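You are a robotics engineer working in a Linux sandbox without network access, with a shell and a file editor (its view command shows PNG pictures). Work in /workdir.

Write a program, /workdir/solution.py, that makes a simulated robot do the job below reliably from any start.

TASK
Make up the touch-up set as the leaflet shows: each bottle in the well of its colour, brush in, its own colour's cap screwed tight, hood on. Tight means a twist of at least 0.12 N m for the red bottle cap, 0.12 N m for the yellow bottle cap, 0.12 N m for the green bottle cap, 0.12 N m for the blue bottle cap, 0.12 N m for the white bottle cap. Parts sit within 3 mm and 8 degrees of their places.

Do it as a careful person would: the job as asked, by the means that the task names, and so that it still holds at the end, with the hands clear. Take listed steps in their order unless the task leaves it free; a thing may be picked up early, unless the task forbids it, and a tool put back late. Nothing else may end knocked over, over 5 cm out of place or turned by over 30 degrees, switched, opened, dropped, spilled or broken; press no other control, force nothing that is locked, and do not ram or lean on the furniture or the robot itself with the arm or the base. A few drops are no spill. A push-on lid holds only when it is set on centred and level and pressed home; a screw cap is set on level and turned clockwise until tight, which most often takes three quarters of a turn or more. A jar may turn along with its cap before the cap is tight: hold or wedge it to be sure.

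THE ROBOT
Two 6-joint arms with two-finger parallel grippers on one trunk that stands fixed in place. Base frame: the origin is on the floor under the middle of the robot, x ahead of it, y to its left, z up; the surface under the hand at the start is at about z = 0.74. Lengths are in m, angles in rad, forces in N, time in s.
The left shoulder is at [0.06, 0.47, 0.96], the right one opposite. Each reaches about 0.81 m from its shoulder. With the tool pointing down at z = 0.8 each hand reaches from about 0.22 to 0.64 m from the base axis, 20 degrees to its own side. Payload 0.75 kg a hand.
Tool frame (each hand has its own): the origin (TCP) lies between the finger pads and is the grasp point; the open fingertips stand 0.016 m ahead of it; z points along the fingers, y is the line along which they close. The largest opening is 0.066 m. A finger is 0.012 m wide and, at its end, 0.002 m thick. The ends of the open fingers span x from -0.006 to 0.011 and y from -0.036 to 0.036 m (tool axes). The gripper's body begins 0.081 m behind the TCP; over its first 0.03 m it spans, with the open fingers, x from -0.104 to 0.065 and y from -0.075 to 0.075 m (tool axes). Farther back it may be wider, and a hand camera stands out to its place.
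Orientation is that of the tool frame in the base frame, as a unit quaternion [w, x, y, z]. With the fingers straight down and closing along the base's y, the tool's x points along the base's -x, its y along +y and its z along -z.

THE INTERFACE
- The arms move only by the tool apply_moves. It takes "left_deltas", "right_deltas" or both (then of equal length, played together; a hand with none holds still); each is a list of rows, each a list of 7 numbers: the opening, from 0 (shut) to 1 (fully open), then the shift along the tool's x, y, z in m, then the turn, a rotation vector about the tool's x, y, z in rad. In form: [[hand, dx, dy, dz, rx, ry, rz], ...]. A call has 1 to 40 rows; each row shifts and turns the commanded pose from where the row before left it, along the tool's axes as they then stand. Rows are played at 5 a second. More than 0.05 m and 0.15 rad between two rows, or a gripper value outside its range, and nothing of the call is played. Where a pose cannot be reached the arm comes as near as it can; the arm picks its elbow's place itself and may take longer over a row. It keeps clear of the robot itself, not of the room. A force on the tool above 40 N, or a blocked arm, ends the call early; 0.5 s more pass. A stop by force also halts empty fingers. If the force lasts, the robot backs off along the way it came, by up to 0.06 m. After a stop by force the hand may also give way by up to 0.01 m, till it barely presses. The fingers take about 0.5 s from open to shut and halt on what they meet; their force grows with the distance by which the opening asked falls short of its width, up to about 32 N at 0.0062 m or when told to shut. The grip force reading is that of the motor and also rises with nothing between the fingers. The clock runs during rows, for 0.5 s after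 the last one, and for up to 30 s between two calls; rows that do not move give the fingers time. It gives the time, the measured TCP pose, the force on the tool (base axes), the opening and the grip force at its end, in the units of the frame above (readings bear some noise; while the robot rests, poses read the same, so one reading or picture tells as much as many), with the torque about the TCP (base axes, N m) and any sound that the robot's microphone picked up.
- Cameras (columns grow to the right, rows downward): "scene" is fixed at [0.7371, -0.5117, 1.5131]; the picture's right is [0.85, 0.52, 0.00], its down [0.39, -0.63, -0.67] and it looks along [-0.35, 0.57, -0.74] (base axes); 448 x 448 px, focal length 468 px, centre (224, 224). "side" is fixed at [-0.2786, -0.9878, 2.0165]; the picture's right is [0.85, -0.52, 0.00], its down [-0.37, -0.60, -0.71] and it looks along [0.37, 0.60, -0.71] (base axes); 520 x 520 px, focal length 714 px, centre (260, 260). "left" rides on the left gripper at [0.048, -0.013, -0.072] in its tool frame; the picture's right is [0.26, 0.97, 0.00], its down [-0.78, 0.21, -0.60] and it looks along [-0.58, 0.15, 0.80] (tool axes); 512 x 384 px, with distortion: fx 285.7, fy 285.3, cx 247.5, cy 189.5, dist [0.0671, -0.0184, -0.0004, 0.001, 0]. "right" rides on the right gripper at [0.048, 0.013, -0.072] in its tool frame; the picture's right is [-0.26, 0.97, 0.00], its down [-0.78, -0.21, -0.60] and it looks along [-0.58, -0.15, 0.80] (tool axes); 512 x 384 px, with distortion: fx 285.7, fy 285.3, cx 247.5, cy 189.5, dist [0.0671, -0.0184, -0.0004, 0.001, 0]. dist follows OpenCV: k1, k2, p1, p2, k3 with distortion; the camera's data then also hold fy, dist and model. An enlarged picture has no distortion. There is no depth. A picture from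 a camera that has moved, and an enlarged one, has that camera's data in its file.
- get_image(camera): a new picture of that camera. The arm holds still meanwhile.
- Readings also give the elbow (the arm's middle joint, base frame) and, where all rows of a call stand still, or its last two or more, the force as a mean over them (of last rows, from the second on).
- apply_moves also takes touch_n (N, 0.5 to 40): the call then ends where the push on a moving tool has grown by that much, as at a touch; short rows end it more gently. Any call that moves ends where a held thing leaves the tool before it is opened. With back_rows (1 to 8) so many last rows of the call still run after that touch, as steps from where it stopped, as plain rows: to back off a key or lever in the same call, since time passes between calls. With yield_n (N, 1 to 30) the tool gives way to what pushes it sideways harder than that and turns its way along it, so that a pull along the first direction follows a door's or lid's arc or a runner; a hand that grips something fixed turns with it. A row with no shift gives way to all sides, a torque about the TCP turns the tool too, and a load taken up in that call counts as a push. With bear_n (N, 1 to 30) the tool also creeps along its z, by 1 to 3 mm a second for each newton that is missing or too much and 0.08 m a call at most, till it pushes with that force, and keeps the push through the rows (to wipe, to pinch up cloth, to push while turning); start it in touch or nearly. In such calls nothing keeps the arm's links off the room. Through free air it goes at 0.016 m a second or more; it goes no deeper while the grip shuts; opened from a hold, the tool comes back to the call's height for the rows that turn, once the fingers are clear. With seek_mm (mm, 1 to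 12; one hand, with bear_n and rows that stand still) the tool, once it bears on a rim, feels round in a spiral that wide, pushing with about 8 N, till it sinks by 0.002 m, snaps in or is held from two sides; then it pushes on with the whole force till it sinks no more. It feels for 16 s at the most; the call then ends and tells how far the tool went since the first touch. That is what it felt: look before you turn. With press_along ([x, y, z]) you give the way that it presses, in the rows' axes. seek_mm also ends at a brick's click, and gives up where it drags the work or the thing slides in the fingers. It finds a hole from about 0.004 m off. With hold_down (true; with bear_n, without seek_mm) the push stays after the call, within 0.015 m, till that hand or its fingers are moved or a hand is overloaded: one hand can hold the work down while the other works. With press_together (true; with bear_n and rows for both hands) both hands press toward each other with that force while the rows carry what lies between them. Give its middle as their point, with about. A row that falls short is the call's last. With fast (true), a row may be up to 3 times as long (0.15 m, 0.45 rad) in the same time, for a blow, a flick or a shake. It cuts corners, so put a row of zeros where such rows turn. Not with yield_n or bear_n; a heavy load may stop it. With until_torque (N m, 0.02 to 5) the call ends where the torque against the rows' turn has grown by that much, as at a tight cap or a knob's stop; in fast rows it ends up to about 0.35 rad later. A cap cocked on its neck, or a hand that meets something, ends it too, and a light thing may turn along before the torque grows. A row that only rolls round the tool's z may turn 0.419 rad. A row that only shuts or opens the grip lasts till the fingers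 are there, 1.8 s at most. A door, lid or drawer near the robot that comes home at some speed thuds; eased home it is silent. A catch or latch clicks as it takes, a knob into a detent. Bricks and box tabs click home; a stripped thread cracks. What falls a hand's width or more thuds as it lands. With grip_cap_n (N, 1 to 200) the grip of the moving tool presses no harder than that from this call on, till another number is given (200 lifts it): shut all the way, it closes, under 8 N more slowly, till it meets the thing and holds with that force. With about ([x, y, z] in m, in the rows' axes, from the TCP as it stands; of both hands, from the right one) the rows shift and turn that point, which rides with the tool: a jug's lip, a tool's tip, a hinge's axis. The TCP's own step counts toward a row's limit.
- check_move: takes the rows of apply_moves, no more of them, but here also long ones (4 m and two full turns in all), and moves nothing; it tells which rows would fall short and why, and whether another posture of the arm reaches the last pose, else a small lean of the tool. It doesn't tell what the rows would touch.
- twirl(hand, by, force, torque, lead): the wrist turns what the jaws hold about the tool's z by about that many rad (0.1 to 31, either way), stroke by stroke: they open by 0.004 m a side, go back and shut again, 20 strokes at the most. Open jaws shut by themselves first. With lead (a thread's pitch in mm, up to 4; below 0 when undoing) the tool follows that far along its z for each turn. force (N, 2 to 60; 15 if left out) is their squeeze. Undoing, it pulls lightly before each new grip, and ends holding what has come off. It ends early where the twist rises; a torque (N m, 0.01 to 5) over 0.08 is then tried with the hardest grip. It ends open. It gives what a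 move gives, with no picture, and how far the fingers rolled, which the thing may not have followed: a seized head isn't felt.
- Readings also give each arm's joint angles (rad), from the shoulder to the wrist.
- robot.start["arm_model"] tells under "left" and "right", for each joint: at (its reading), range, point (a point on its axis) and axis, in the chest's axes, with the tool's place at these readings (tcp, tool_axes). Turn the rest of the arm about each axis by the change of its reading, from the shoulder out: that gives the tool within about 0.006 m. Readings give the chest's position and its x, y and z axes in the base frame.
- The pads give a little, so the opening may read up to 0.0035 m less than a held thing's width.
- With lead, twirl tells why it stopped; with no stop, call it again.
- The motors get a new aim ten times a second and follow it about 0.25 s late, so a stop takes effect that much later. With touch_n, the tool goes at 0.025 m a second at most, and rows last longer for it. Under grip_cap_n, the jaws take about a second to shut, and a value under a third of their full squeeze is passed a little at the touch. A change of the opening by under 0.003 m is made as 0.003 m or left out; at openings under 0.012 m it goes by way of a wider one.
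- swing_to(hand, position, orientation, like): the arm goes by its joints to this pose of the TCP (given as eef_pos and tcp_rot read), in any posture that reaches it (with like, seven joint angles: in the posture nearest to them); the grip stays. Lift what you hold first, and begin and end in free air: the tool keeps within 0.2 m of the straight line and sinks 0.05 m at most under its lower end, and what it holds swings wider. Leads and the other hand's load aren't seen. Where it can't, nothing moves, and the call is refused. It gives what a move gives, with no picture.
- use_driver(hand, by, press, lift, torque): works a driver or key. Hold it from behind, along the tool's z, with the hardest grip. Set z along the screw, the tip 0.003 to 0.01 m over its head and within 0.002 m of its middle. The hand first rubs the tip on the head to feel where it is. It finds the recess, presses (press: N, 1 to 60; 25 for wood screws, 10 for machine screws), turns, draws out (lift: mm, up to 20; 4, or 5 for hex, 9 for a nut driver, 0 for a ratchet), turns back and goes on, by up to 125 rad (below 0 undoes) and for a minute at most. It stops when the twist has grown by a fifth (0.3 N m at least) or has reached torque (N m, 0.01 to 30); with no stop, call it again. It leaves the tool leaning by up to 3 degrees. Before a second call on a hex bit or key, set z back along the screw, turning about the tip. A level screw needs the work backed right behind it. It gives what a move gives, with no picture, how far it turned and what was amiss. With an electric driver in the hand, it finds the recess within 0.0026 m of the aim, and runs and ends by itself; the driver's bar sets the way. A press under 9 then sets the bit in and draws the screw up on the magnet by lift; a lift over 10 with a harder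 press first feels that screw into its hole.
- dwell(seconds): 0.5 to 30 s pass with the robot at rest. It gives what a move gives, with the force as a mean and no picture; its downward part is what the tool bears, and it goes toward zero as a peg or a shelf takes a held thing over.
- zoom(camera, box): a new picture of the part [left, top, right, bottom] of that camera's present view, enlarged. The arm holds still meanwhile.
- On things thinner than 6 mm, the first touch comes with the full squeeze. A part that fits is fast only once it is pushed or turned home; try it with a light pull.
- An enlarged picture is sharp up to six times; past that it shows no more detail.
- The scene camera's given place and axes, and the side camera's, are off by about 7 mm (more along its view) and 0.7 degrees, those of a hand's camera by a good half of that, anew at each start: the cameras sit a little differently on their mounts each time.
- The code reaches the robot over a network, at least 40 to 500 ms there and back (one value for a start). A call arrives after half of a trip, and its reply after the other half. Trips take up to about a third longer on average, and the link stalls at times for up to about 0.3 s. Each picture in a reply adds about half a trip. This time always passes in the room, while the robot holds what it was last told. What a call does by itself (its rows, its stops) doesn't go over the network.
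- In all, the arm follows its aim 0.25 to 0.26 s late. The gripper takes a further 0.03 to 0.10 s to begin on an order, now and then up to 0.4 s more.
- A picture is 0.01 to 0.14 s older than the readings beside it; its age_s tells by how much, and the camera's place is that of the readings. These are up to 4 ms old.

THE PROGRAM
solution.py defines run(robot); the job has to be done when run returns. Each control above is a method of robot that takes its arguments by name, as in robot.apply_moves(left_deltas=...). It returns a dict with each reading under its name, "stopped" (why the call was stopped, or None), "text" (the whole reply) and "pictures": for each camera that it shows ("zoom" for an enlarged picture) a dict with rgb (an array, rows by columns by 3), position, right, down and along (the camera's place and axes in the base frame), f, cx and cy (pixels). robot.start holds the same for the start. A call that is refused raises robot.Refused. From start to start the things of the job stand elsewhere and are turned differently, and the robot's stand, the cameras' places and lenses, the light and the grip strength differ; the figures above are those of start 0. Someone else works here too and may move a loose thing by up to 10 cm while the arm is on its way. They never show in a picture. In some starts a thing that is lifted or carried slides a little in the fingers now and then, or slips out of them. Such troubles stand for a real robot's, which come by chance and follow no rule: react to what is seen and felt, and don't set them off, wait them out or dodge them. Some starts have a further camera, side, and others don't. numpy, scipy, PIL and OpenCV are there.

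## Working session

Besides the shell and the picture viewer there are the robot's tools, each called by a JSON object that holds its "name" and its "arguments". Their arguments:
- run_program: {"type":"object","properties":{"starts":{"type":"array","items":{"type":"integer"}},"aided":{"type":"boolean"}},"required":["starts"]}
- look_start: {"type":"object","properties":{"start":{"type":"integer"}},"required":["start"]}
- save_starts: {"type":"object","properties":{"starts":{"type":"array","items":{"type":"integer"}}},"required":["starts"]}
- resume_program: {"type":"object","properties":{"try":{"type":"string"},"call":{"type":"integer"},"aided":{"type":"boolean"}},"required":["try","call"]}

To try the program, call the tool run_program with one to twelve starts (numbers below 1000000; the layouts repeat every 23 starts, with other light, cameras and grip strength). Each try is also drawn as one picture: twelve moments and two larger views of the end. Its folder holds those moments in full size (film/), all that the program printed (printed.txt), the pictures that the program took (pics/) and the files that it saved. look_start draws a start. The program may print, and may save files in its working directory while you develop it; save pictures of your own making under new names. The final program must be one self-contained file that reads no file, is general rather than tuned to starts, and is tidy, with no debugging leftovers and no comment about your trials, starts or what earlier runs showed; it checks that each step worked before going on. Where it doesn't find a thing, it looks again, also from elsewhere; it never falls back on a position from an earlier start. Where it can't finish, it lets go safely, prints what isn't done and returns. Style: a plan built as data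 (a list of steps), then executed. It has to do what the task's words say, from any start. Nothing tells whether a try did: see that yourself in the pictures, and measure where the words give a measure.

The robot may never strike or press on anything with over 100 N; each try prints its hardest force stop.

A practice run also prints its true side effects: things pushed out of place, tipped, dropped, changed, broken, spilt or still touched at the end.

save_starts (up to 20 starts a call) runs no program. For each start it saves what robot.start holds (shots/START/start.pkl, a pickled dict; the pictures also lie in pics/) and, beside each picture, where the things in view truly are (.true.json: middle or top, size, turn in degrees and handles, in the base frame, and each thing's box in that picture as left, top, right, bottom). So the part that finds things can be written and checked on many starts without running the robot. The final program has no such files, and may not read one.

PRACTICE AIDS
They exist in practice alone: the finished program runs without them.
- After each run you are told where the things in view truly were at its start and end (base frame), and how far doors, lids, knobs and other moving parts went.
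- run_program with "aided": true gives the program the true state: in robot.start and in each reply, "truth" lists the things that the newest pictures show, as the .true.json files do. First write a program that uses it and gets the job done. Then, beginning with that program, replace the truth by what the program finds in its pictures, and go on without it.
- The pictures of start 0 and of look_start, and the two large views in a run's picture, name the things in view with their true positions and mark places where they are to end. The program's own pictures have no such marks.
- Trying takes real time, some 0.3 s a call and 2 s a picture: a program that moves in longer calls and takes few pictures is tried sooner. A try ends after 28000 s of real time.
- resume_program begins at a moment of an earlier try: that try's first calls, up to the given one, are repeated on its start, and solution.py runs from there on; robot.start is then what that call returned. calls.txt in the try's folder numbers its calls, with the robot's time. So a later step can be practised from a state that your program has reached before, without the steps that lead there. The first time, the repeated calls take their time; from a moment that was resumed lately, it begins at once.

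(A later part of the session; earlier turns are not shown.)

```bash
cd /workdir; cat src/00_head.py src/10_geometry.py src/40_arm.py src/60_world.py
```

```text
"""Make up the touch-up set: bottles into their wells, brushes in, caps screwed on, hood on."""
import collections
import contextlib
import copy
import itertools
from dataclasses import dataclass, replace

import cv2
import numpy as np
from scipy import linalg, ndimage
from scipy.spatial import ConvexHull
from scipy.spatial.transform import Rotation

MM = 0.001
DEG = np.pi / 180
X, Y, Z = np.eye(3)
DOWN = np.diag([-1.0, 1, -1])


def TRACE(*args):
    pass
# ---------------------------------------------------------------- poses

def frame(rot=np.eye(3), at=(0, 0, 0)):
    pose = np.eye(4)
    pose[:3, :3], pose[:3, 3] = rot, at
    return pose


def inv(pose):
    rot = pose[:3, :3].T
    return frame(rot, -rot @ pose[:3, 3])


def carry(pose, points):
    return np.asarray(points) @ pose[:3, :3].T + pose[:3, 3]


def turn(vector):
    return cv2.Rodrigues(np.array(vector, float))[0]


def turn_of(rot):
    return Rotation.from_matrix(rot).as_rotvec()


def shift(by):
    return frame(at=by)


def raised(pose, by):
    return shift(Z * by) @ pose


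def spin(vector, about=(0, 0, 0)):
    rot = turn(vector)
    return frame(rot, about - rot @ about)


def nudged(pose, delta):
    """The pose shifted by delta[:3] and turned about its own origin by delta[3:], in the outer axes."""
    return frame(turn(delta[3:]) @ pose[:3, :3], pose[:3, 3] + delta[:3])


def gap(a, b):
    """The delta that nudges pose a to pose b."""
    return np.r_[b[:3, 3] - a[:3, 3], turn_of(b[:3, :3] @ a[:3, :3].T)]


def unit(v):
    return np.asarray(v, float) / (np.linalg.norm(v) + 1e-12)


def length(v):
    return float(np.linalg.norm(v))


def swing(a, b):
    """The shortest turn that takes direction a to direction b."""
    axis = np.cross(a, b)
    return unit(axis) * np.arctan2(length(axis), np.dot(a, b))


def wrap(angle):
    return (angle + np.pi) % (2 * np.pi) - np.pi


def heading(v):
    return float(np.arctan2(v[1], v[0]))


def level(angle):
    return np.array([np.cos(angle), np.sin(angle), 0.0])


YAWS = np.array([spin(Z * k * 15 * DEG) for k in range(24)])


# ---------------------------------------------------------------- convex pieces

class Piece:
    """A convex solid, or a flat mark that faces one way. `look` names how it stands out in a picture."""

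    def __init__(self, points, look=None, facing=None, coarse=None):
        self.points, self.look, self.facing = np.array(points, float), look, facing
        self.middle = self.points.mean(0)
        self.radius = np.linalg.norm(self.points - self.middle, axis=1).max()
        self.box = np.array(list(itertools.product(*zip(self.points.min(0), self.points.max(0)))))
        self.planes = None
        if facing is None:
            hull = ConvexHull(self.points if coarse is None else coarse)
            self.planes = np.unique(hull.equations.round(6), axis=0)

    def distance(self, points):
        """Distance of points from the solid, negative inside; a little short beside its edges."""
        return (points @ self.planes[:, :3].T + self.planes[:, 3]).max(-1)

    def hides(self, points, eye, grow):
        """Whether the solid, grown by `grow`, lies between each point and the eye."""
        start = points @ self.planes[:, :3].T + self.planes[:, 3] - grow
        slope = (eye - points) @ self.planes[:, :3].T
        cross = -start / np.where(abs(slope) < 1e-12, 1e-12, slope)
        enter = np.where(slope < 0, cross, 0).max(1)
        leave = np.where(slope >= 0, cross, 1).min(1)
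        return enter < leave


def ring(radius, z, sides=40):
    a = np.arange(sides) * 2 * np.pi / sides
    return np.c_[radius * np.cos(a), radius * np.sin(a), np.full(sides, z)] * MM


def lathe(profile, look):
    """A round solid about z from (radius, z) pairs in mm."""
    return Piece(np.vstack([ring(r, z) for r, z in profile]), look,
                 coarse=np.vstack([ring(r, z, 12) for r, z in profile]))


def disc(radius, z, look, facing=Z):
    return Piece(ring(radius, z), look, facing)


def corners(xs, ys, zs):
    return np.array(list(itertools.product(xs, ys, zs)), float) * MM


def block(xs, ys, zs, look=None):
    return Piece(corners(xs, ys, zs), look)


def rounded(xs, ys, zs, radius):
    """Points on a box (mm) with rounded edges."""
    ways = np.array([unit(w) for w in itertools.product((0, 0.45, 1), repeat=3) if max(w) == 1])
    signs = corners((-1, 1), (-1, 1), (-1, 1)) / MM
    inner = corners(xs, ys, zs) - signs * radius * MM
    return (inner[:, None] + signs[:, None] * ways * radius * MM).reshape(-1, 3)
# ---------------------------------------------------------------- the arm's joints

SIDES = {'left': 1, 'right': -1}
UPPER_ARM, FOREARM, HAND = np.array([0.0596, 0, 0.2999]), 0.3, 0.1998
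LOWEST = np.array([-1.9, -1.4, 0.60, -2.6, 0.33, -2.95])
HIGHEST = np.array([1.9, 1.19, 2.90, 2.6, 2.10, 2.95])
FULL_OPENING = 0.066
STIFFNESS = np.array([200, 285, 245, 40, 40, 10])       # N m per rad


def links(shoulder, q):
    """Each joint's axis and a point on it, and the tool's pose. Both arms count their angles as the right one does."""
    rot, at, axes, points = np.eye(3), shoulder, [], []
    for angle, axis, reach in zip(q, (Z, Y, Y, Z, Y, Z), (0 * Z, UPPER_ARM, FOREARM * Z, 0 * Z, HAND * Z, 0 * Z)):
        axes.append(rot @ axis)
        points.append(at)
        rot = rot @ turn(axis * angle)
        at = at + rot @ reach
    return np.array(axes), np.array(points), frame(rot, at)


def jacobian(shoulder, q, point=None):
    """The nudge of the tool, about the point or else its own origin, for a turn of each joint."""
    axes, points, tool = links(shoulder, q)
    return np.c_[np.cross(axes, (tool[:3, 3] if point is None else point) - points), axes].T


def joints_for(shoulder, poses):
    """Joint angles for one tool pose or many, with the elbow up and the wrist unflipped; not a number where out of reach."""
    poses = np.asarray(poses)
    wrist = poses[..., :3, 3] - HAND * poses[..., :3, 2] - shoulder
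    out, far, upper = np.hypot(wrist[..., 0], wrist[..., 1]), np.linalg.norm(wrist, axis=-1), length(UPPER_ARM)
    crook = np.arctan2(UPPER_ARM[0], UPPER_ARM[2])
    with np.errstate(invalid='ignore'):
        bend = np.arccos((far ** 2 - upper ** 2 - FOREARM ** 2) / (2 * upper * FOREARM))
    waist = np.arctan2(wrist[..., 1], wrist[..., 0])
    lift = np.arctan2(out, wrist[..., 2]) - np.arctan2(FOREARM * np.sin(bend), upper + FOREARM * np.cos(bend)) - crook
    pitch, zero = lift + bend + crook, np.zeros_like(waist)
    cw, sw, cp, sp = np.cos(waist), np.sin(waist), np.cos(pitch), np.sin(pitch)
    back = np.stack([np.stack([cw * cp, sw * cp, -sp], -1), np.stack([-sw, cw, zero], -1),
                     np.stack([cw * sp, sw * sp, cp], -1)], -2)
    m = back @ poses[..., :3, :3]
    return np.stack([waist, lift, bend + crook, np.arctan2(m[..., 1, 2], m[..., 0, 2]),
                     np.arccos(np.clip(m[..., 2, 2], -1, 1)), np.arctan2(m[..., 2, 1], -m[..., 2, 0])], -1)


def room_to_limits(q):
    """The least angle between any joint and the end of the range in which it works well."""
    return np.nan_to_num(np.minimum(q - LOWEST, HIGHEST - q).min(-1), nan=-1.0)


def give(shoulder, q):
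    """How far each joint sags under the arm's weight, and how far friction lets it trail its aim."""
    axes, points, tool = links(shoulder, q)
    hand = 8.3 * np.cross(carry(tool, (-0.012, 0, -0.12)) - points, -Z)
    arm = np.cross(8.8 * (points[2] - points[1]) + 4.0 * (points[3] - points[1]), -Z) @ axes[1]
    load = (hand * axes).sum(1) + arm * np.eye(6)[1]
    sag = load * (0, 3.3, 0.8, 6, 6, 0) + (0, 0, 3.5, 0, 0, 0)
    return sag * 0.001, (np.array([2.5, 10, 8, 3.5, 4.5, 4.5]) + abs(load) * (0, 1.1, 0, 0, 0, 0)) * 0.001


def eased(count):
    """Shares of a way for so many rows, setting out and arriving gently."""
    speed = np.minimum(np.minimum(np.arange(count) + 1.0, 0.75 * (count - np.arange(count)) - 0.35), 2)
    return np.cumsum(speed) / speed.sum()


class Trouble(Exception):
    """A step did not go as it should."""


class Cornered(Trouble):
    """The fingers can't get at a thing."""


class Arm:
    """One arm. Its poses and joint angles are the true ones: the readings plus the errors that calibration finds."""

    def __init__(self, robot, side):
        self.robot, self.side = robot, side
        self.mounting = np.array([0.06, 0.47 * SIDES[side], 0.96])
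        self.errors = np.zeros(15)                      # joints' zeros, the camera's mount, the shoulder's place
        self.habit = np.zeros((2, 6))                   # what each joint was seen to trail beyond `give`, falling and rising
        self.lean = np.zeros(6)                         # the side of its friction on which each joint rests
        self.opening = FULL_OPENING
        self.held, self.held_width, self.aim, self.aim_known = None, 0, None, False
        self.note(robot.start)
        self.told_mount = inv(links(self.mounting, self.reading)[2]) @ View(robot.start['pictures'][side]).told

    @property
    def shoulder(self):
        return self.mounting + self.errors[12:]

    @property
    def mount(self):
        return nudged(self.told_mount, self.errors[6:12])

    @property
    def joints(self):
        return self.reading + self.errors[:6]

    @property
    def pose(self):
        return self.pose_at(self.joints)

    def pose_at(self, joints):
        return links(self.shoulder, joints)[2]

    def joints_at(self, poses):
        return joints_for(self.shoulder, poses)

    def solids(self):
        """A generous outline of the arm, for what it hides from a camera."""
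        _, points, tool = links(self.shoulder, self.joints)
        joints, cube = [points[1] - 0.15 * Z, *points[1:4], carry(tool, -0.12 * Z)], corners(*[(-48, 48)] * 3)
        limbs = [(Piece(np.vstack([a + cube, b + cube])), np.eye(4)) for a, b in itertools.pairwise(joints)]
        hand = [block((-25, 25), (-80, 80), (-135, -70)), block((-112, 70), (-30, 30), (-145, -62))]
        return limbs + [(piece, tool) for piece in hand + finger_shape(self.width)]

    def note(self, reply):
        mirror = -SIDES[self.side]
        self.reading = np.array(reply[self.side + '_joint angles'])[[0, 1, 3, 4, 5, 6]] * (mirror, 1, 1, mirror, 1, mirror)
        self.width = reply[self.side + '_finger_gap']
        self.torque = np.array(reply[self.side + '_wrist_torque'])
        self.force = np.array(reply[self.side + '_contact_force'])
        self.reply = reply

    def note_camera(self, told):
        """A picture tells the arm's pose afresh."""
        slope = jacobian(self.mounting, self.reading)
        miss = gap(links(self.mounting, self.reading)[2], told @ inv(self.told_mount))
        self.reading = self.reading + np.linalg.solve(slope.T @ slope + 1e-4 * np.eye(6), slope.T @ miss)

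    def take_aim(self):
        """Give the motors a known aim that keeps the arm where it is."""
        self.aim, self.lean = self.reading - give(self.mounting, self.reading)[0], np.zeros(6)
        pose = links(self.mounting, self.aim)[2]
        x, y, z, w = Rotation.from_matrix(pose[:3, :3]).as_quat()
        try:
            self.note(self.robot.swing_to(hand=self.side, position=pose[:3, 3].tolist(), orientation=[w, x, y, z]))
        except self.robot.Refused:
            self.aim = self.reading
        self.aim_known = True

    def play(self, aims, **options):
        """Send the motors through these aims, a row or more for each. Returns why the robot stopped short, if it did."""
        rows, at = [], links(self.mounting, self.aim)[2]
        for aim in aims:
            whole = gap(at, links(self.mounting, aim)[2])
            parts = int(max(length(whole[:3]) / 0.047, length(whole[3:]) / 0.142)) + 1
            for k in range(1, parts + 1):
                pose = links(self.mounting, self.aim + (aim - self.aim) * k / parts)[2]
                step, at = inv(at) @ pose, pose
                rows.append([self.opening / FULL_OPENING, *step[:3, 3].tolist(), *turn_of(step[:3, :3]).tolist()])
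            self.aim = aim
        for k in range(0, len(rows), 40):
            self.note(self.robot.apply_moves(**{self.side + '_deltas': rows[k:k + 40]}, **options))
            if self.reply['stopped']:
                self.aim, self.lean, self.aim_known = self.reading, np.zeros(6), False
                return self.reply['stopped']
            if self.held and self.width < 0.4 * self.held_width:
                return 'the fingers are empty'
        return None

    def follow(self, path, force=None, **options):
        """Move through these joint angles, a row for each, aiming past them by the joints' sag and friction.
        With a force (N, base axes), the tool also bears that hard on what it meets."""
        if not np.isfinite(path).all():
            raise Trouble('out of reach')
        if not self.aim_known:
            self.take_aim()
        aims, start = [], self.reading
        edge = start
        for joints in path:
            wanted = joints - self.errors[:6]
            moving = abs(wanted - edge) > 0.0009
            self.lean = np.where(moving, np.sign(wanted - edge), self.lean)
            edge = np.where(moving, wanted, edge)
            sag, trail = give(self.mounting, wanted)
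            habit = np.where(self.lean > 0, self.habit[1], self.habit[0])
            aim = wanted - sag + trail * self.lean - habit
            if force is None:
                aims.append(np.where(edge != start, aim, self.aim))
            else:
                aims.append(aim + jacobian(self.shoulder, joints)[:3].T @ force / STIFFNESS)
        stopped = self.play(aims, **options)
        if force is None and not stopped:
            sure = abs(edge - start) > 0.004
            self.habit[(self.lean > 0).astype(int), np.arange(6)] += 0.3 * sure * np.clip(self.reading - wanted, -0.01, 0.01)
        return stopped

    def line(self, start, goal, stride=0.02):
        """Joint angles along the straight way between two poses."""
        whole = gap(start, goal)
        count = int(max(length(whole[:3]) / stride, length(whole[3:]) / (5 * stride)) + 2)
        return list(self.joints_at([nudged(start, whole * share) for share in eased(count)]))

    def slide(self, goal, stride=0.02, **options):
        if stopped := self.follow(self.line(self.pose, goal, stride), **options):
            raise Trouble(f'the {self.side} arm stopped: {stopped}')

    def grip(self, opening):
        self.opening = float(np.clip(opening, 0, FULL_OPENING))
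        self.play([self.aim])
# ---------------------------------------------------------------- what stands where

STAND = block((-400, 190), (-620, 620), (700, 835))
ALL_THINGS = block((-235, 150), (-470, 500), (-42, 78))     # the space in which loose things may stand, in the tray's frame


@dataclass(eq=False)
class Thing:
    kind: str
    colour: str
    pose: np.ndarray                        # in the base frame, as last seen
    in_hand: np.ndarray = None              # in the tool frame, while it is held
    home: str = None                        # the well at which it has been put, by its colour, or 'tray'
    oriented: bool = False                  # whether its label or its mouth has been seen

    def __post_init__(self):
        self.shape = SHAPES[self.kind](self.colour)
        self.name = f'{self.colour} {self.kind}' if self.kind in ('bottle', 'cap') else self.kind

    @property
    def at(self):
        return self.pose[:3, 3]

    @property
    def axis(self):
        return self.pose[:3, 2]

    def solids(self, pose=None):
        return [(piece, self.pose if pose is None else pose) for piece in self.shape if piece.planes is not None]


def clearance(balls, poses, solids, most=0.025):
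    """For each pose, the least distance of the balls that ride on it from the solids, up to `most`."""
    poses = np.asarray(poses).reshape(-1, 4, 4)
    points = (balls[:, :3] @ poses[:, :3, :3].transpose(0, 2, 1) + poses[:, None, :3, 3]).reshape(-1, 3)
    radii = np.tile(balls[:, 3], len(poses))
    low, high = np.ascontiguousarray(points.T - radii - most), np.ascontiguousarray(points.T + radii + most)
    least, largest = low.min(1), high.max(1)
    room = np.full(len(points), most)
    for piece, pose in solids:
        box = carry(pose, piece.box)
        bottom, top = box.min(0), box.max(0)
        if (least > top).any() or (largest < bottom).any():
            continue
        near = np.flatnonzero((low[2] < top[2]) & (low[1] < top[1]) & (high[1] > bottom[1]) & (low[0] < top[0]) & (high[0] > bottom[0]))
        if len(near):
            room[near] = np.minimum(room[near], piece.distance(carry(inv(pose), points[near])) - radii[near])
    return room.reshape(len(poses), -1).min(1)


class World:
    """The arms, the fixed bench and the loose things, with safe ways to move among them and to look at them."""

    def __init__(self, robot):
        self.robot = robot
        self.arms = {side: Arm(robot, side) for side in SIDES}
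        self.calibration = Calibration(self.arms.values(), shift((0.55, 0, TRAY_Z)))
        self.fixed_cameras = {name: View(picture).told for name, picture in robot.start['pictures'].items() if name not in SIDES}
        self.things = []
        self.blind_spots = []                   # places where a hand once failed to see a thing from close by
        self.unexplored = [ALL_THINGS]

    @property
    def tray(self):
        return self.calibration.tray

    def at_well(self, kind, colour):
        return next((thing for thing in self.things if thing.kind == kind and thing.home == colour), None)

    def loose(self):
        return [thing for thing in self.things if thing.home is None]

    def solids(self, *without, opaque=False):
        """All that stands in a hand's way, or only what stands in a camera's."""
        fixed = [(piece, self.tray) for piece in BENCH + self.unexplored * (not opaque) if piece.planes is not None]
        loose = [solid for thing in self.things if thing.in_hand is None and thing not in without for solid in thing.solids()]
        return fixed + [(STAND, np.eye(4))] + [solid for solid in loose if solid[0].look or not opaque]

    def balls(self, arm, opening=None):
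        """The outline of a hand with what it holds."""
        balls = gripper_balls(arm.width if opening is None else opening, arm.mount)
        if arm.held:
            balls = np.vstack([balls, np.c_[carry(arm.held.in_hand, SKINS[arm.held.kind]), np.zeros(len(SKINS[arm.held.kind]))]])
        return balls

    def route(self, arm, start, goal, margin=0.022):
        """Joint angles from start to goal, with the arm raised at the shoulder as far as it takes to clear everything."""
        balls, solids = self.balls(arm, max(arm.width, arm.opening)), self.solids()
        ends = clearance(balls, [arm.pose_at(start), arm.pose_at(goal)], solids, margin) - 0.002
        sweep = max(length(gap(arm.pose_at(a), arm.pose_at(b)) * (1, 1, 1, 0.12, 0.12, 0.12))
                    for a, b in itertools.pairwise(np.linspace(start, goal, 5))) * 4
        count = int(sweep / 0.012) + 2
        path, gone = np.linspace(start, goal, count), np.linspace(0, sweep, count)
        wanted = np.minimum(margin - 0.001, np.minimum(ends[0] + gone, ends[1] + sweep - gone))
        poses = np.array([arm.pose_at(joints) for joints in path])
        notch = np.array([spin(turn(Z * joints[0]) @ Y * -0.03, arm.shoulder) for joints in path])
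        lift, low = np.zeros(count), np.arange(count)
        for _ in range(16):
            low = low[clearance(balls, poses[low], solids, margin) < wanted[low]]
            if not len(low):
                break
            lift[low] += 0.03
            poses[low] = notch[low] @ poses[low]
        else:
            raise Trouble('no free way')
        apart = np.maximum(abs(gone[:, None] - gone) - 0.025, 0)
        path[:, 1] -= np.maximum(lift - 1.5 * apart, 0).max(1)
        return np.vstack([start, path, goal])

    def travel(self, arm, goal, pace=1.0):
        """Take a hand through free air to a pose."""
        joints = arm.joints_at(goal)
        if not np.isfinite(joints).all():
            raise Trouble('out of reach')
        route = self.route(arm, arm.joints, joints)
        poses = [arm.pose_at(joints) for joints in route]
        steps = np.array([gap(a, b) for a, b in itertools.pairwise(poses)])
        rows = np.max([np.linalg.norm(steps[:, :3], axis=1) / 0.036, np.linalg.norm(steps[:, 3:], axis=1) / 0.125,
                       abs(np.diff(route, axis=0)).max(1) / 0.16], 0)
        marks = np.r_[0, np.cumsum(rows / pace + 1e-9)]
        shares = eased(int(marks[-1] + 2.7)) * marks[-1]
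        if stopped := arm.follow(np.stack([np.interp(shares, marks, column) for column in route.T], 1)):
            raise Trouble(f'the {arm.side} arm stopped on its way: {stopped}')

    def park(self, arm):
        side = SIDES[arm.side]
        pose = frame(turn(Z * side * -0.2) @ DOWN, (0.27, side * 0.43, 1.0))
        if length(gap(arm.pose, pose)) > 0.08:
            self.travel(arm, pose)

    def use(self, arm):
        """Give this arm the table."""
        for other in self.arms.values():
            if other is not arm:
                self.park(other)

    def zoom(self, camera, pose, points):
        """A picture from a camera that stands at this pose, enlarged as far as still shows the points."""
        lens = self.robot.start['pictures'][camera]
        size = np.array(lens['rgb'].shape[1::-1], float)
        middle, share = size / 2, 1.0
        if points is not None:
            local = carry(inv(pose), points)
            flat = local[:, :2] / np.maximum(local[:, 2:], 0.02)
            pixels = np.clip(flat * lens['f'] + (lens['cx'], lens['cy']), 0, size)
            share = np.clip(((np.ptp(pixels, axis=0) + 24) / size).max(), 0.17, 1)
            middle = np.clip((pixels.min(0) + pixels.max(0)) / 2, size * share / 2, size * (1 - share / 2))
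        box = np.r_[middle - size * share / 2, middle + size * share / 2].round().astype(int).tolist()
        return View(self.robot.zoom(camera=camera, box=box)['pictures']['zoom'])

    def gaze(self, camera, points=None):
        """A view from a fixed camera."""
        view = self.zoom(camera, self.fixed_cameras[camera], points)
        view.pose = self.fixed_cameras[camera]
        view.screens = [solid for arm in self.arms.values() for solid in arm.solids()]
        return view

    def look(self, arm, points=None):
        """A view from a hand's camera."""
        view = self.zoom(arm.side, arm.pose @ arm.mount, points)
        arm.note_camera(view.told)
        view.arm, view.reading, view.width_held = arm, arm.reading, arm.width
        return self.aligned(view)

    def aligned(self, view):
        """Place a hand camera's view by the newest calibration, with the hand's own fingers as screens."""
        arm = view.arm
        view.tool = arm.pose_at(view.reading + arm.errors[:6])
        view.pose = view.tool @ arm.mount
        view.screens = [(piece, view.tool) for piece in finger_shape(view.width_held)]
        return view

    def loads(self):
        """What the hands hold, as far as it hides things."""
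        return [solid for arm in self.arms.values() if arm.held for solid in arm.held.solids(arm.pose @ arm.held.in_hand) if solid[0].look]

    def screens(self):
        """The things that may hide the bench."""
        return self.loads() + [solid for thing in self.things if thing.in_hand is None for solid in thing.solids() if solid[0].look]

    def sight_tray(self, view):
        """Add what a view shows of the tray to the calibration."""
        arm = view.arm
        solids = self.screens()
        spread = self.calibration.doubt(arm, self.tray[:3, 3])
        fit = fit_well(BENCH, self.tray, [view], spread * 2 + spread_of(1, 0.3), solids)
        fit = fit_shape(BENCH, fit.pose, [view], spread_of(8, 3), solids, seek=False)
        good = fit.support > 0.66 and fit.hold > 0.64 and fit.count > 40
        if good:
            self.calibration.saw_tray(arm, view, fit)
            self.aligned(view)
        TRACE('tray', view, [(BENCH, self.tray if good else fit.pose)], f'{fit.support:.2f} {fit.count} {fit.hold:.2f}')
        return good

    def sight_fingers(self, arm):
        """Find the camera's place on the hand from how it sees the fingers."""
        views, shapes = [], []
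        for opening in (0.022, 0.05):
            arm.grip(opening)
            view = self.look(arm)
            eye = arm.told_mount[:3, 3]
            view.pose, view.screens = arm.told_mount, []
            shape = [Piece(piece.points - eye, piece.look) for piece in finger_shape(arm.width)]
            fit = fit_shape(shape, shift(eye), [view], spread_of(4, 0.2), start=views[-1].pose if views else None)
            fit = fit_shape(shape, shift(eye), [view], spread_of(4, 0.2), start=fit.pose)
            fit = fit_shape(shape, shift(eye), [view], spread_of(4, 0.2), start=fit.pose, seek=False)
            TRACE('fingers', view, [(shape, fit.pose)], f'{fit.support:.2f}')
            views.append(fit)
        good = [fit for fit in views if fit.support > 0.6]
        if good:
            middle = np.mean([gap(shift(eye), fit.pose) for fit in good], 0)
            self.calibration.saw_fingers(arm, shift(eye) @ inv(nudged(shift(eye), middle)) @ arm.told_mount, good[-1].spread)
        return bool(good)

    def viewpoint(self, arm, point, distance=0.17, way=None, slant=0.45):
        """A free pose from which a hand's camera sees a point past the fingers, looking about along `way`
        and that far from straight down."""
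        sight = unit(np.array([-0.22, 0.04 * SIDES[arm.side], 1]))
        outward = heading(point - arm.shoulder)
        rots = np.array([turn(Z * (outward + yaw)) @ turn(Y * -lean) @ DOWN
                         for yaw in np.arange(-5, 6) * 0.4 for lean in np.arange(-2, 7) * 0.16])
        poses = np.tile(np.eye(4), (len(rots), 1, 1))
        poses[:, :3, :3], poses[:, :3, 3] = rots, point - rots @ (arm.mount[:3, 3] + sight * distance)
        joints, sights = arm.joints_at(poses), rots @ sight
        wish = np.sin(slant) * (level(outward) if way is None else way) - np.cos(slant) * Z
        cost = np.linalg.norm(sights - wish, axis=1) + 0.05 * abs(np.nan_to_num(joints - arm.joints)).max(1)
        order = [k for k in np.argsort(cost) if room_to_limits(joints[k]) > 0.03]
        for k in order[:25]:
            if clearance(self.balls(arm), poses[k], self.solids())[0] > 0.018:
                return poses[k], cost[k]
        return None, np.inf

    def approach(self, point, distance, way=None, slant=0.45, within=np.inf, arms=None):
        """Take the camera of the hand that does it best to such a viewpoint. Returns that arm, if any comes near enough."""
        options = [(*self.viewpoint(arm, point, distance, way, slant), arm) for arm in arms or self.arms.values()]
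        pose, cost, arm = min(options, key=lambda option: option[1])
        if cost >= within:
            return None
        self.use(arm)
        arm.opening = FULL_OPENING
        self.travel(arm, pose)
        return arm

    def close_views(self, point, size):
        """Views of what lies within `size` mm of a point from two sides, each after the camera has got used to the light."""
        views = []
        for bearing in (-1.0, 1.0):
            if arm := self.approach(point, 0.23 if self.unexplored else 0.19, level(bearing)):
                self.robot.dwell(seconds=1.5)
                views.append(self.look(arm, point + corners(*[(-size, size)] * 3)))
        return views
```

```bash
cd /workdir; cat src/70_plan.py src/80_hands.py
```

```text
# ---------------------------------------------------------------- choosing grips and relays

@dataclass
class Hold:
    """A way to grip a thing, at any pitch of the hand about the line along which the fingers close."""
    height: float               # mm along the thing's axis
    depth: float                # mm by which the fingertips reach past that
    width: float                # mm
    yaw: float = 0              # degrees by which that line is turned about the axis
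    endways: bool = False       # that line lies along the axis
    risk: float = 0             # cost as against the surest grip

    def grip(self, pitch, twist=0):
        """The tool's pose in the thing's frame."""
        rot = turn(Z * (self.yaw * DEG + twist)) @ turn(X * self.endways * np.pi / 2) @ turn(Y * pitch) @ DOWN
        return frame(rot, Z * self.height * MM) @ shift(np.array([-3, 0, self.depth - 16]) * MM)


HOLDS = {'bottle': [Hold(9, 6, 30, yaw) for yaw in (0, 90, 180, 270)],
         'cap': [Hold(4, 5, 26), Hold(0, 4, 27, endways=True, risk=6)],
         'brush': [Hold(21, 4, 16), *(Hold(height, 5, 4, risk=8) for height in (2, -5, -12)), Hold(21, -3.6, 12, endways=True, risk=14),
                   Hold(0, 4, 54, endways=True, risk=30)],
         'hood': [*(Hold(41, 5, 50 + (skew != 0), yaw + skew, risk=abs(skew) / 2) for yaw in (0, 180) for skew in (0, 11, -11, 19, -19)),
                  *(Hold(41, 5, 14, yaw, risk=4) for yaw in (90, 270))]}
PAD = np.array([3, 0, 11]) * MM     # where things sit between the fingers
SPARE = 4 * MM                      # the least room beside each open finger
GRAZING = 60                        # the least cost of a grip in which a finger may graze something
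BACK_OFF = shift(-0.045 * Z)
CAP_WIDTH, STROKE_STEP = 26 * MM, 7.5 * DEG


def grips_of(thing, holds, mount):
    """All tool poses in which the gripper clears the rest of a thing, each with the width gripped and its risk."""
    found = []
    for hold in holds:
        grips = np.array([hold.grip(k * 7.5 * DEG) for k in range(-24, 24)])
        rest = [solid for solid in thing.solids(np.eye(4)) if solid[0].distance(Z * hold.height * MM) > 0]
        room = clearance(gripper_balls(hold.width * MM, mount), grips, rest)
        found += [(grip, hold.width * MM, hold.risk) for grip in grips[room > -0.0005]]
    return map(np.array, zip(*found))


def likenesses(kind, pose, rolls=(0,)):
    """The poses that can't be told from this one; of a lying round thing, those with y level or rolled by so many degrees."""
    if kind == 'bottle':
        return pose[None]
    if kind == 'hood':
        return pose @ YAWS[::12]
    if abs(pose[2, 2]) > 0.95:
        return pose @ YAWS
    return np.concatenate([pose @ spin(Z * (np.arctan2(pose[2, 1], pose[2, 0]) + roll * DEG)) @ YAWS[::12] for roll in rolls])


def posture_cost(arm, tools):
    """How awkward the arm is in each of these tool poses."""
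    joints = arm.joints_at(tools)
    room = room_to_limits(joints)
    cost = 5 * (1 + tools[..., 2, 2]) + 15 * np.maximum(0.2 - room, 0) + 0.15 * abs(np.nan_to_num(joints[..., 5]))
    return np.where(room > 0.02, cost, np.inf)


def crowding_cost(arm, tools, opening, solids):
    """How near the gripper comes to the solids in each of these tool poses."""
    balls = gripper_balls(opening, arm.mount)
    tips = balls[:, 2] > 0.008
    near, far = clearance(balls[tips], tools, solids, 0.008), clearance(balls[~tips], tools, solids, 0.012)
    cost = 3 * (1 - near / 0.008) ** 2 + 12 * (1 - far / 0.012) ** 2 + (far < 0.002) * (GRAZING - 8000 * far + 16)
    return np.where((near > -0.001) & (far > -0.0015), cost, np.inf)


def free_spots(world, thing):
    """Places on the board with room round them, spread over it."""
    grid = carry(world.tray, corners(np.arange(-172, 100, 15), np.arange(-330, 331, 15), (-30,)))
    standing = [solid for solid in world.solids(thing) if carry(solid[1], solid[0].points)[:, 2].max() > BOARD_Z + 0.004]
    room = clearance(np.array([(0, 0, 0.005, 0), (0, 0, 0.03, 0)]), [shift(point) for point in grid], standing, 0.06)
    spots = []
    for k in np.argsort(0.03 * grid[:, 0] + 0.01 * abs(grid[:, 1]) - room):
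        if room[k] > 0.032 and all(length(grid[k] - spot) > 0.055 for spot in spots):
            spots.append(grid[k])
    return spots


def relay_places(world, thing):
    """Ways to leave a thing on the board for a new grip, each with its likenesses."""
    heights = dict(STANCES[thing.kind])
    stances = [shift(Z * heights[0] * MM)] if 0 in heights else []
    if not stances or thing.axis[2] < 0.7:
        flat = frame(turn(Y * np.pi / 2), np.array([-HOLDS[thing.kind][0].height, 0, heights[90]]) * MM)
        stances += list(flat @ YAWS[::6]) if thing.kind == 'bottle' else [flat]
    kinds = []
    for stance in stances:
        alike = len(likenesses(thing.kind, stance))
        kinds += [likenesses(thing.kind, yaw @ stance) for yaw in (YAWS[:1] if alike == 24 else YAWS[::2])]
    return [shift(spot) @ poses for spot in free_spots(world, thing) for poses in kinds]


@dataclass
class Leg:
    """One carry of a thing in one grip."""
    arm: Arm
    grip: np.ndarray
    width: float
    start: np.ndarray
    end: np.ndarray
    last: bool
    cost: float                 # of this leg and those after it
    skew: np.ndarray            # the turn that the fingers give the thing as they shut, in its own frame
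    slack: float = 0            # by how much that makes it narrower than `width`

    def tool(self, pose):
        return pose @ self.skew @ self.grip


def plan_leg(world, thing, goal=None, holds=None):
    """The first leg of the easiest way to get a thing to its goal, if need be by way of relays on the board.
    With no goal, any free place on the board will do."""
    goals = [] if goal is None else [likenesses(thing.kind, goal)]
    places = [likenesses(thing.kind, thing.pose, (0, 13, -13))] + goals + relay_places(world, thing)
    numbers = np.arange(len(places))
    final = numbers == 1 if goals else numbers > 0
    poses, place = np.concatenate(places), np.repeat(numbers, [len(p) for p in places])
    firsts = np.searchsorted(place, numbers)
    arms, solids = list(world.arms.values()), world.solids(thing)
    grips, widths, risks = grips_of(thing, holds or HOLDS[thing.kind], arms[0].mount)
    upward = poses[:, 2, :3]
    rows, columns = np.nonzero((abs(upward @ grips[:, :3, 1].T) < 0.26) & (upward @ grips[:, :3, 2].T < -0.42))
    cost = np.full((len(poses), 2, len(grips)), np.inf, np.float32)
    for a, arm in enumerate(arms):
        cost[rows, a, columns] = posture_cost(arm, poses[rows] @ grips[columns]) + risks[columns] / 2
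    load = np.c_[SKINS[thing.kind], np.zeros(len(SKINS[thing.kind]))]
    checked = set()

    def check(p, a):
        """Add the costs of crowding at one place for one arm."""
        checked.add((p, a))
        rows, columns = np.nonzero(np.isfinite(cost[:, a]) & (place == p)[:, None])
        tools = poses[rows] @ grips[columns]
        extra = np.where(np.isfinite(posture_cost(arms[a], tools @ BACK_OFF) + posture_cost(arms[a], raised(tools, 0.03))), 0, np.inf)
        for width in np.unique(widths[columns]):
            same = widths[columns] == width
            extra[same] += np.maximum(crowding_cost(arms[a], tools[same], width + 2 * SPARE, solids),
                                      crowding_cost(arms[a], tools[same] @ shift(-0.02 * Z), width + 2 * SPARE, solids))
        if p > len(goals) and len(rows):
            room = clearance(load, [raised(poses[rows[0]], z) for z in (0.015, 0.03, 0.045)], solids, 0.015).min()
            extra += 600 * (0.015 - room) if room > 0.006 else np.inf
        cost[rows, a, columns] += extra

    for p, a in itertools.product(range(1 + len(goals)), range(2)):
        check(p, a)
    while True:
        left = np.where(final, 0, np.inf)
        for _ in range(4):
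            onward = cost + np.where(place == 0, np.inf, left[place])[:, None, None].astype(np.float32)
            total = cost + onward.min(0) + 10
            left = np.minimum(left, np.minimum.reduceat(total.min((1, 2)), firsts))
        if not np.isfinite(left[0]):
            raise Cornered
        legs, p = [], 0
        while not final[p]:
            k, a, g = np.unravel_index(total[place == p].argmin(), total[place == p].shape)
            legs.append((a, g, firsts[p] + k, onward[:, a, g].argmin()))
            p = place[legs[-1][3]]
        new = {(place[k], a) for a, _, *ends in legs for k in ends} - checked
        if not new:
            a, g, start, end = legs[0]
            TRACE('plan', None, (), f'{thing.name} {left[0]:.1f} ' + ' | '.join(f'{arms[a].side} w{widths[g] / MM:.0f} tilt{np.arccos(-(poses[s] @ grips[g])[2, 2]) / DEG:.0f}>{np.arccos(-(poses[e] @ grips[g])[2, 2]) / DEG:.0f} to {poses[e][:3, 3].round(3)}' for a, g, s, e in legs) + f' checks {len(checked)}')
            return Leg(arms[a], grips[g], widths[g], poses[start], poses[end], len(legs) == 1, left[0], np.eye(4))
        for p, a in new:
            check(p, a)


def legs_askew(world, brush):
    """Legs to a relay in which the fingers come askew at a brush's stem, and turn it square as they shut."""
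    for angle, height, way in itertools.product(np.array([25, 45, 60]) * DEG, (-3, -10), (1, -1)):
        turned = Thing(brush.kind, brush.colour, spin(Z * way * angle, carry(brush.pose, Z * height * MM)) @ brush.pose)
        with contextlib.suppress(Cornered):
            leg = plan_leg(world, turned, holds=[Hold(height, 5, 4 / np.cos(angle) + 8 * np.tan(angle), risk=15 * angle)])
            yield replace(leg, start=brush.pose, last=False, skew=inv(brush.pose) @ leg.start, slack=leg.width - 4 * MM)


def best_leg(world, thing, goal):
    legs = []
    with contextlib.suppress(Cornered):
        legs.append(plan_leg(world, thing, goal))
    if thing.kind == 'brush' and all(leg.cost > GRAZING for leg in legs):
        legs += legs_askew(world, thing)
    if not legs:
        raise Cornered(f'no grip gets the {thing.name} to its place')
    return min(legs, key=lambda leg: leg.cost)


def plan_strokes(world, cap):
    """The arm, and its grips from first to last, for the longest clockwise stroke on a cap that sits on its bottle."""
    best, solids = (0, None, None), world.solids(cap)
    for arm, pitch in itertools.product(world.arms.values(), np.arange(-7, 8) * 7.5 * DEG):
        grips = np.array([HOLDS['cap'][0].grip(pitch, -k * STROKE_STEP) for k in range(48)])
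        tools = cap.pose @ grips
        cost = posture_cost(arm, tools) + posture_cost(arm, tools @ BACK_OFF) * 0.01
        fit = np.isfinite(cost)
        if fit.any():
            cost[fit] += crowding_cost(arm, tools[fit], CAP_WIDTH + 2 * SPARE, solids)
        for first in np.flatnonzero(np.isfinite(cost)):
            span = np.arange(first, first + 28) % 48
            worth = np.arange(28) / (8 + np.arange(28)) / (10 + np.maximum.accumulate(cost[span]))
            if worth.max() > best[0]:
                best = worth.max(), arm, grips[span[:worth.argmax() + 1]]
    if best[1] is None:
        raise Trouble(f'no room to turn the {cap.name}')
    return best[1:]
# ---------------------------------------------------------------- picking up and putting down

def locate(world, thing, views, reach=7, tries=2):
    """Fit a thing that rests on the bench to the views, within about `reach` mm of where it was. Returns whether it is there."""
    rocking = 4 if thing.kind == 'brush' and abs(thing.axis[2]) < 0.9 else 0.7
    spread = spread_about(thing.pose, CORES[thing.kind], (reach, reach, 1), (rocking, rocking, reach * 1.5))
    fit = fit_well(thing.shape, thing.pose, views, spread, world.solids(thing, opaque=True) + world.loads(), tries)
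    TRACE('locate', views[-1], [(thing.shape, fit.pose)], f'{thing.name} {fit.support:.2f} {fit.count} {fit.hold:.2f} {(gap(thing.pose, fit.pose) / (MM, MM, MM, DEG, DEG, DEG)).round(1)}')
    good = fit.support > 0.55 and fit.count > 20
    if good:
        thing.pose = fit.pose
    return good


def look_at(world, arm, thing, room=1.5):
    return world.look(arm, carry(thing.pose if thing.in_hand is None else arm.pose @ thing.in_hand, SKINS[thing.kind] * room))


def sight_load(world, arm):
    """See how the held thing sits in the fingers; it may have slid there."""
    thing = arm.held
    view = look_at(world, arm, thing)
    guess, lever = view.tool @ thing.in_hand, np.eye(6)
    lever[:3, 3:] = np.cross(carry(view.tool, PAD) - guess[:3, 3], np.eye(3)).T
    fits = []
    for slid, turned in ((2, 5), (5, 15)):
        spread = lever @ spread_of((slid, 0.4, slid), (1, turned, 1), view.tool[:3, :3]) @ lever.T
        if thing.kind == 'hood':
            spread = spread_of((1, 1, 2 * slid), (0.3, 0.3, 2))
        fits.append(fit_well(thing.shape, guess, [view], spread, tries=1 + 4 * len(fits)))
        if fits[0].support > 0.7:
            break
    fit = fits[-1] if fits[-1].support > fits[0].support + 0.1 else fits[0]
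    TRACE('load', view, [(thing.shape, fit.pose)], f'{thing.name} {fit.support:.2f} {fit.count} {len(fits)} {(gap(thing.in_hand, inv(view.tool) @ fit.pose) / (MM, MM, MM, DEG, DEG, DEG)).round(1)}')
    if fit.support > 0.5 and fit.count > 15:
        thing.in_hand = inv(view.tool) @ fit.pose


def roomy_opening(world, arm, tool, thing, width):
    """The opening that keeps the fingers clearest of both a thing and its neighbours."""
    spares = SPARE + np.array([0, 1, 2, 4]) * MM
    solids = [solid for solid in world.solids(thing) if solid[0] not in (BOARD, TABLE)]
    room = [clearance(gripper_balls(width + 2 * spare, arm.mount), tool, solids)[0] for spare in spares]
    return min(width + 2 * spares[np.minimum(spares, room).argmax()], FULL_OPENING)


def hover(world, thing, leg):
    """Take the hand to just before its grip and look at the thing. Returns whether it lies as planned."""
    arm = leg.arm
    world.use(arm)
    thing.pose = leg.start
    arm.opening = min(leg.width + 0.018, FULL_OPENING)
    world.travel(arm, leg.tool(thing.pose) @ BACK_OFF)
    if not locate(world, thing, [look_at(world, arm, thing)], tries=4):
        world.robot.dwell(seconds=1.5)
        seen = locate(world, thing, [look_at(world, arm, thing, 2.5)], 12, 10)
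        if not seen and all(length(thing.at - point) > 0.005 for point in world.blind_spots):
            world.blind_spots.append(thing.at)
            raise Trouble(f'the {thing.name} is not where it was')
    moved = gap(leg.tool(leg.start), leg.tool(thing.pose))
    return length(moved[:3]) < 0.005 and length(moved[3:]) < 9 * DEG


def take(world, thing, leg):
    """Put the fingers round a thing and shut them."""
    arm, goal = leg.arm, leg.tool(thing.pose)
    opening = arm.opening = roomy_opening(world, arm, goal, thing, leg.width)
    arm.slide(goal @ shift(-0.018 * Z))
    arm.slide(shift(0.4 * (carry(goal, -0.018 * Z) - arm.pose[:3, 3])) @ goal, 0.01)
    TRACE('at grip', None, (), (gap(arm.pose, goal) / (MM, MM, MM, DEG, DEG, DEG)).round(1))
    arm.grip(0)
    TRACE('take', None, (), f'{thing.name} width {arm.width / MM:.1f} of {leg.width / MM:.1f} open {opening / MM:.0f}')
    if not max(leg.width - leg.slack - 5 * MM, 0.8 * MM) < arm.width < leg.width - leg.slack + 3 * MM:
        arm.grip(opening)
        raise Trouble(f'missed the {thing.name}')
    in_hand = inv(arm.pose) @ thing.pose @ leg.skew
    middle = carry(in_hand @ leg.grip, PAD)
    squared = spin(swing((in_hand @ leg.grip)[:3, 1], Y), middle)
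    arm.held, arm.held_width, thing.in_hand, thing.home = thing, arm.width, shift(-middle[1] * Y) @ squared @ in_hand, None


def lift(world, arm):
    """Raise the held thing till it is clear, first drawing it out if it lies under the rack."""
    balls, start = world.balls(arm), arm.pose
    solids = [solid for solid in world.solids() if solid[0] not in (BOARD, TABLE)]

    def room(way, solids):
        poses = [shift(way * share + 0.003 * Z) @ start for share in (0.25, 0.6, 1)] + [shift(way + Z * z) @ start for z in (0.014, 0.027, 0.04)]
        return clearance(balls, poses, solids, 0.003).min() if np.isfinite(arm.joints_at(poses)).all() else -1

    way = 0 * Z
    if arm.held.kind != 'hood' and -1 < room(way, [(RACK_BAR, world.tray)]) < 0.003:
        ways = [way] + [level(bearing) * size for size in (0.012, 0.025, 0.045, 0.06) for bearing in np.arange(12) * np.pi / 6]
        way = max(ways, key=lambda way: room(way, solids) - 0.04 * length(way))
        TRACE('draw out', None, (), f'{(way / MM).round()} {room(way, solids) / MM:.1f}')
        arm.slide(shift(way + 0.004 * Z) @ start, 0.01)
    tops = [top for top in (shift(way + Z * z) @ start for z in (0.02, 0.04, 0.07, 0.1)) if np.isfinite(arm.joints_at(top)).all()]
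    if tops:
        arm.slide(next((top for top in tops[1:] if clearance(balls[balls[:, 3] == 0], top, solids)[0] > 0), tops[-1]))


def release(world, arm):
    """Open the fingers and draw them back."""
    thing = arm.held
    thing.pose = arm.pose @ thing.in_hand
    arm.held = thing.in_hand = None
    arm.grip(roomy_opening(world, arm, arm.pose, thing, arm.held_width + 1.5 * MM))
    arm.slide(arm.pose @ BACK_OFF)


def put_down(world, arm, pose):
    thing = arm.held
    world.travel(arm, raised(pose, 0.03) @ inv(thing.in_hand))
    sight_load(world, arm)
    goal = pose @ inv(thing.in_hand)
    arm.slide(raised(goal, 0.006))
    arm.slide(goal, 0.006, force=-0.5 * Z)
    TRACE('down', None, (), (gap(arm.pose, goal) / (MM, MM, MM, DEG, DEG, DEG)).round(1))
    release(world, arm)
    thing.pose = pose


def fetch(world, thing, goal=None):
    """Take a thing up in a grip that suits its goal. Returns the arm and the pose in which it is to arrive."""
    for _ in range(8):
        leg = best_leg(world, thing, goal)
        if hover(world, thing, leg):
            take(world, thing, leg)
            lift(world, leg.arm)
            if leg.last:
                return leg.arm, leg.end
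            put_down(world, leg.arm, leg.end)
    raise Trouble(f'found no grip for the {thing.name}')


def effort(world, thing, goal=None):
    try:
        return plan_leg(world, thing, goal).cost
    except Cornered:
        return np.inf


def effort_with(world, thing, other, pose):
    """How hard it would be to take a thing up if another stood in this pose."""
    pose, other.pose = other.pose, pose
    cost = effort(world, thing)
    other.pose = pose
    return cost


def make_way(world, thing, seat):
    """Set aside the loose things that corner this one, and those that it would corner from its seat."""
    others = sorted((other for other in world.loose() if other is not thing), key=lambda other: length(other.at - thing.at))
    for other in others:
        in_way = (length(other.at - thing.at) < 0.15 and (cost := effort(world, thing)) > GRAZING
                  and effort_with(world, thing, other, raised(other.pose, -1)) < cost - 20)
        walled_in = (other.kind != 'hood' and length(other.at - seat[:3, 3]) < 0.12
                     and effort_with(world, other, thing, seat) > effort(world, other) + 6)
        if in_way or walled_in:
            TRACE('set aside', None, (), f'{other.name} {in_way} {walled_in}')
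            put_down(world, *fetch(world, other))


def free_hand(world, arm):
    """Put back what a hand holds, and draw its fingers out from among the things."""
    if arm.held:
        arm.note(world.robot.dwell(seconds=0.6))
    if arm.held and arm.width > 0.4 * arm.held_width:
        with contextlib.suppress(Trouble):
            lift(world, arm)
            put_down(world, arm, arm.held.pose)
    if arm.held:
        arm.held.in_hand, arm.held = None, None
    if arm.opening == 0:
        arm.grip(arm.width + 2 * SPARE + 4 * MM)
    if arm.pose[2, 3] < TRAY_Z + 0.09:
        with contextlib.suppress(Trouble):
            arm.slide(arm.pose @ BACK_OFF)
```

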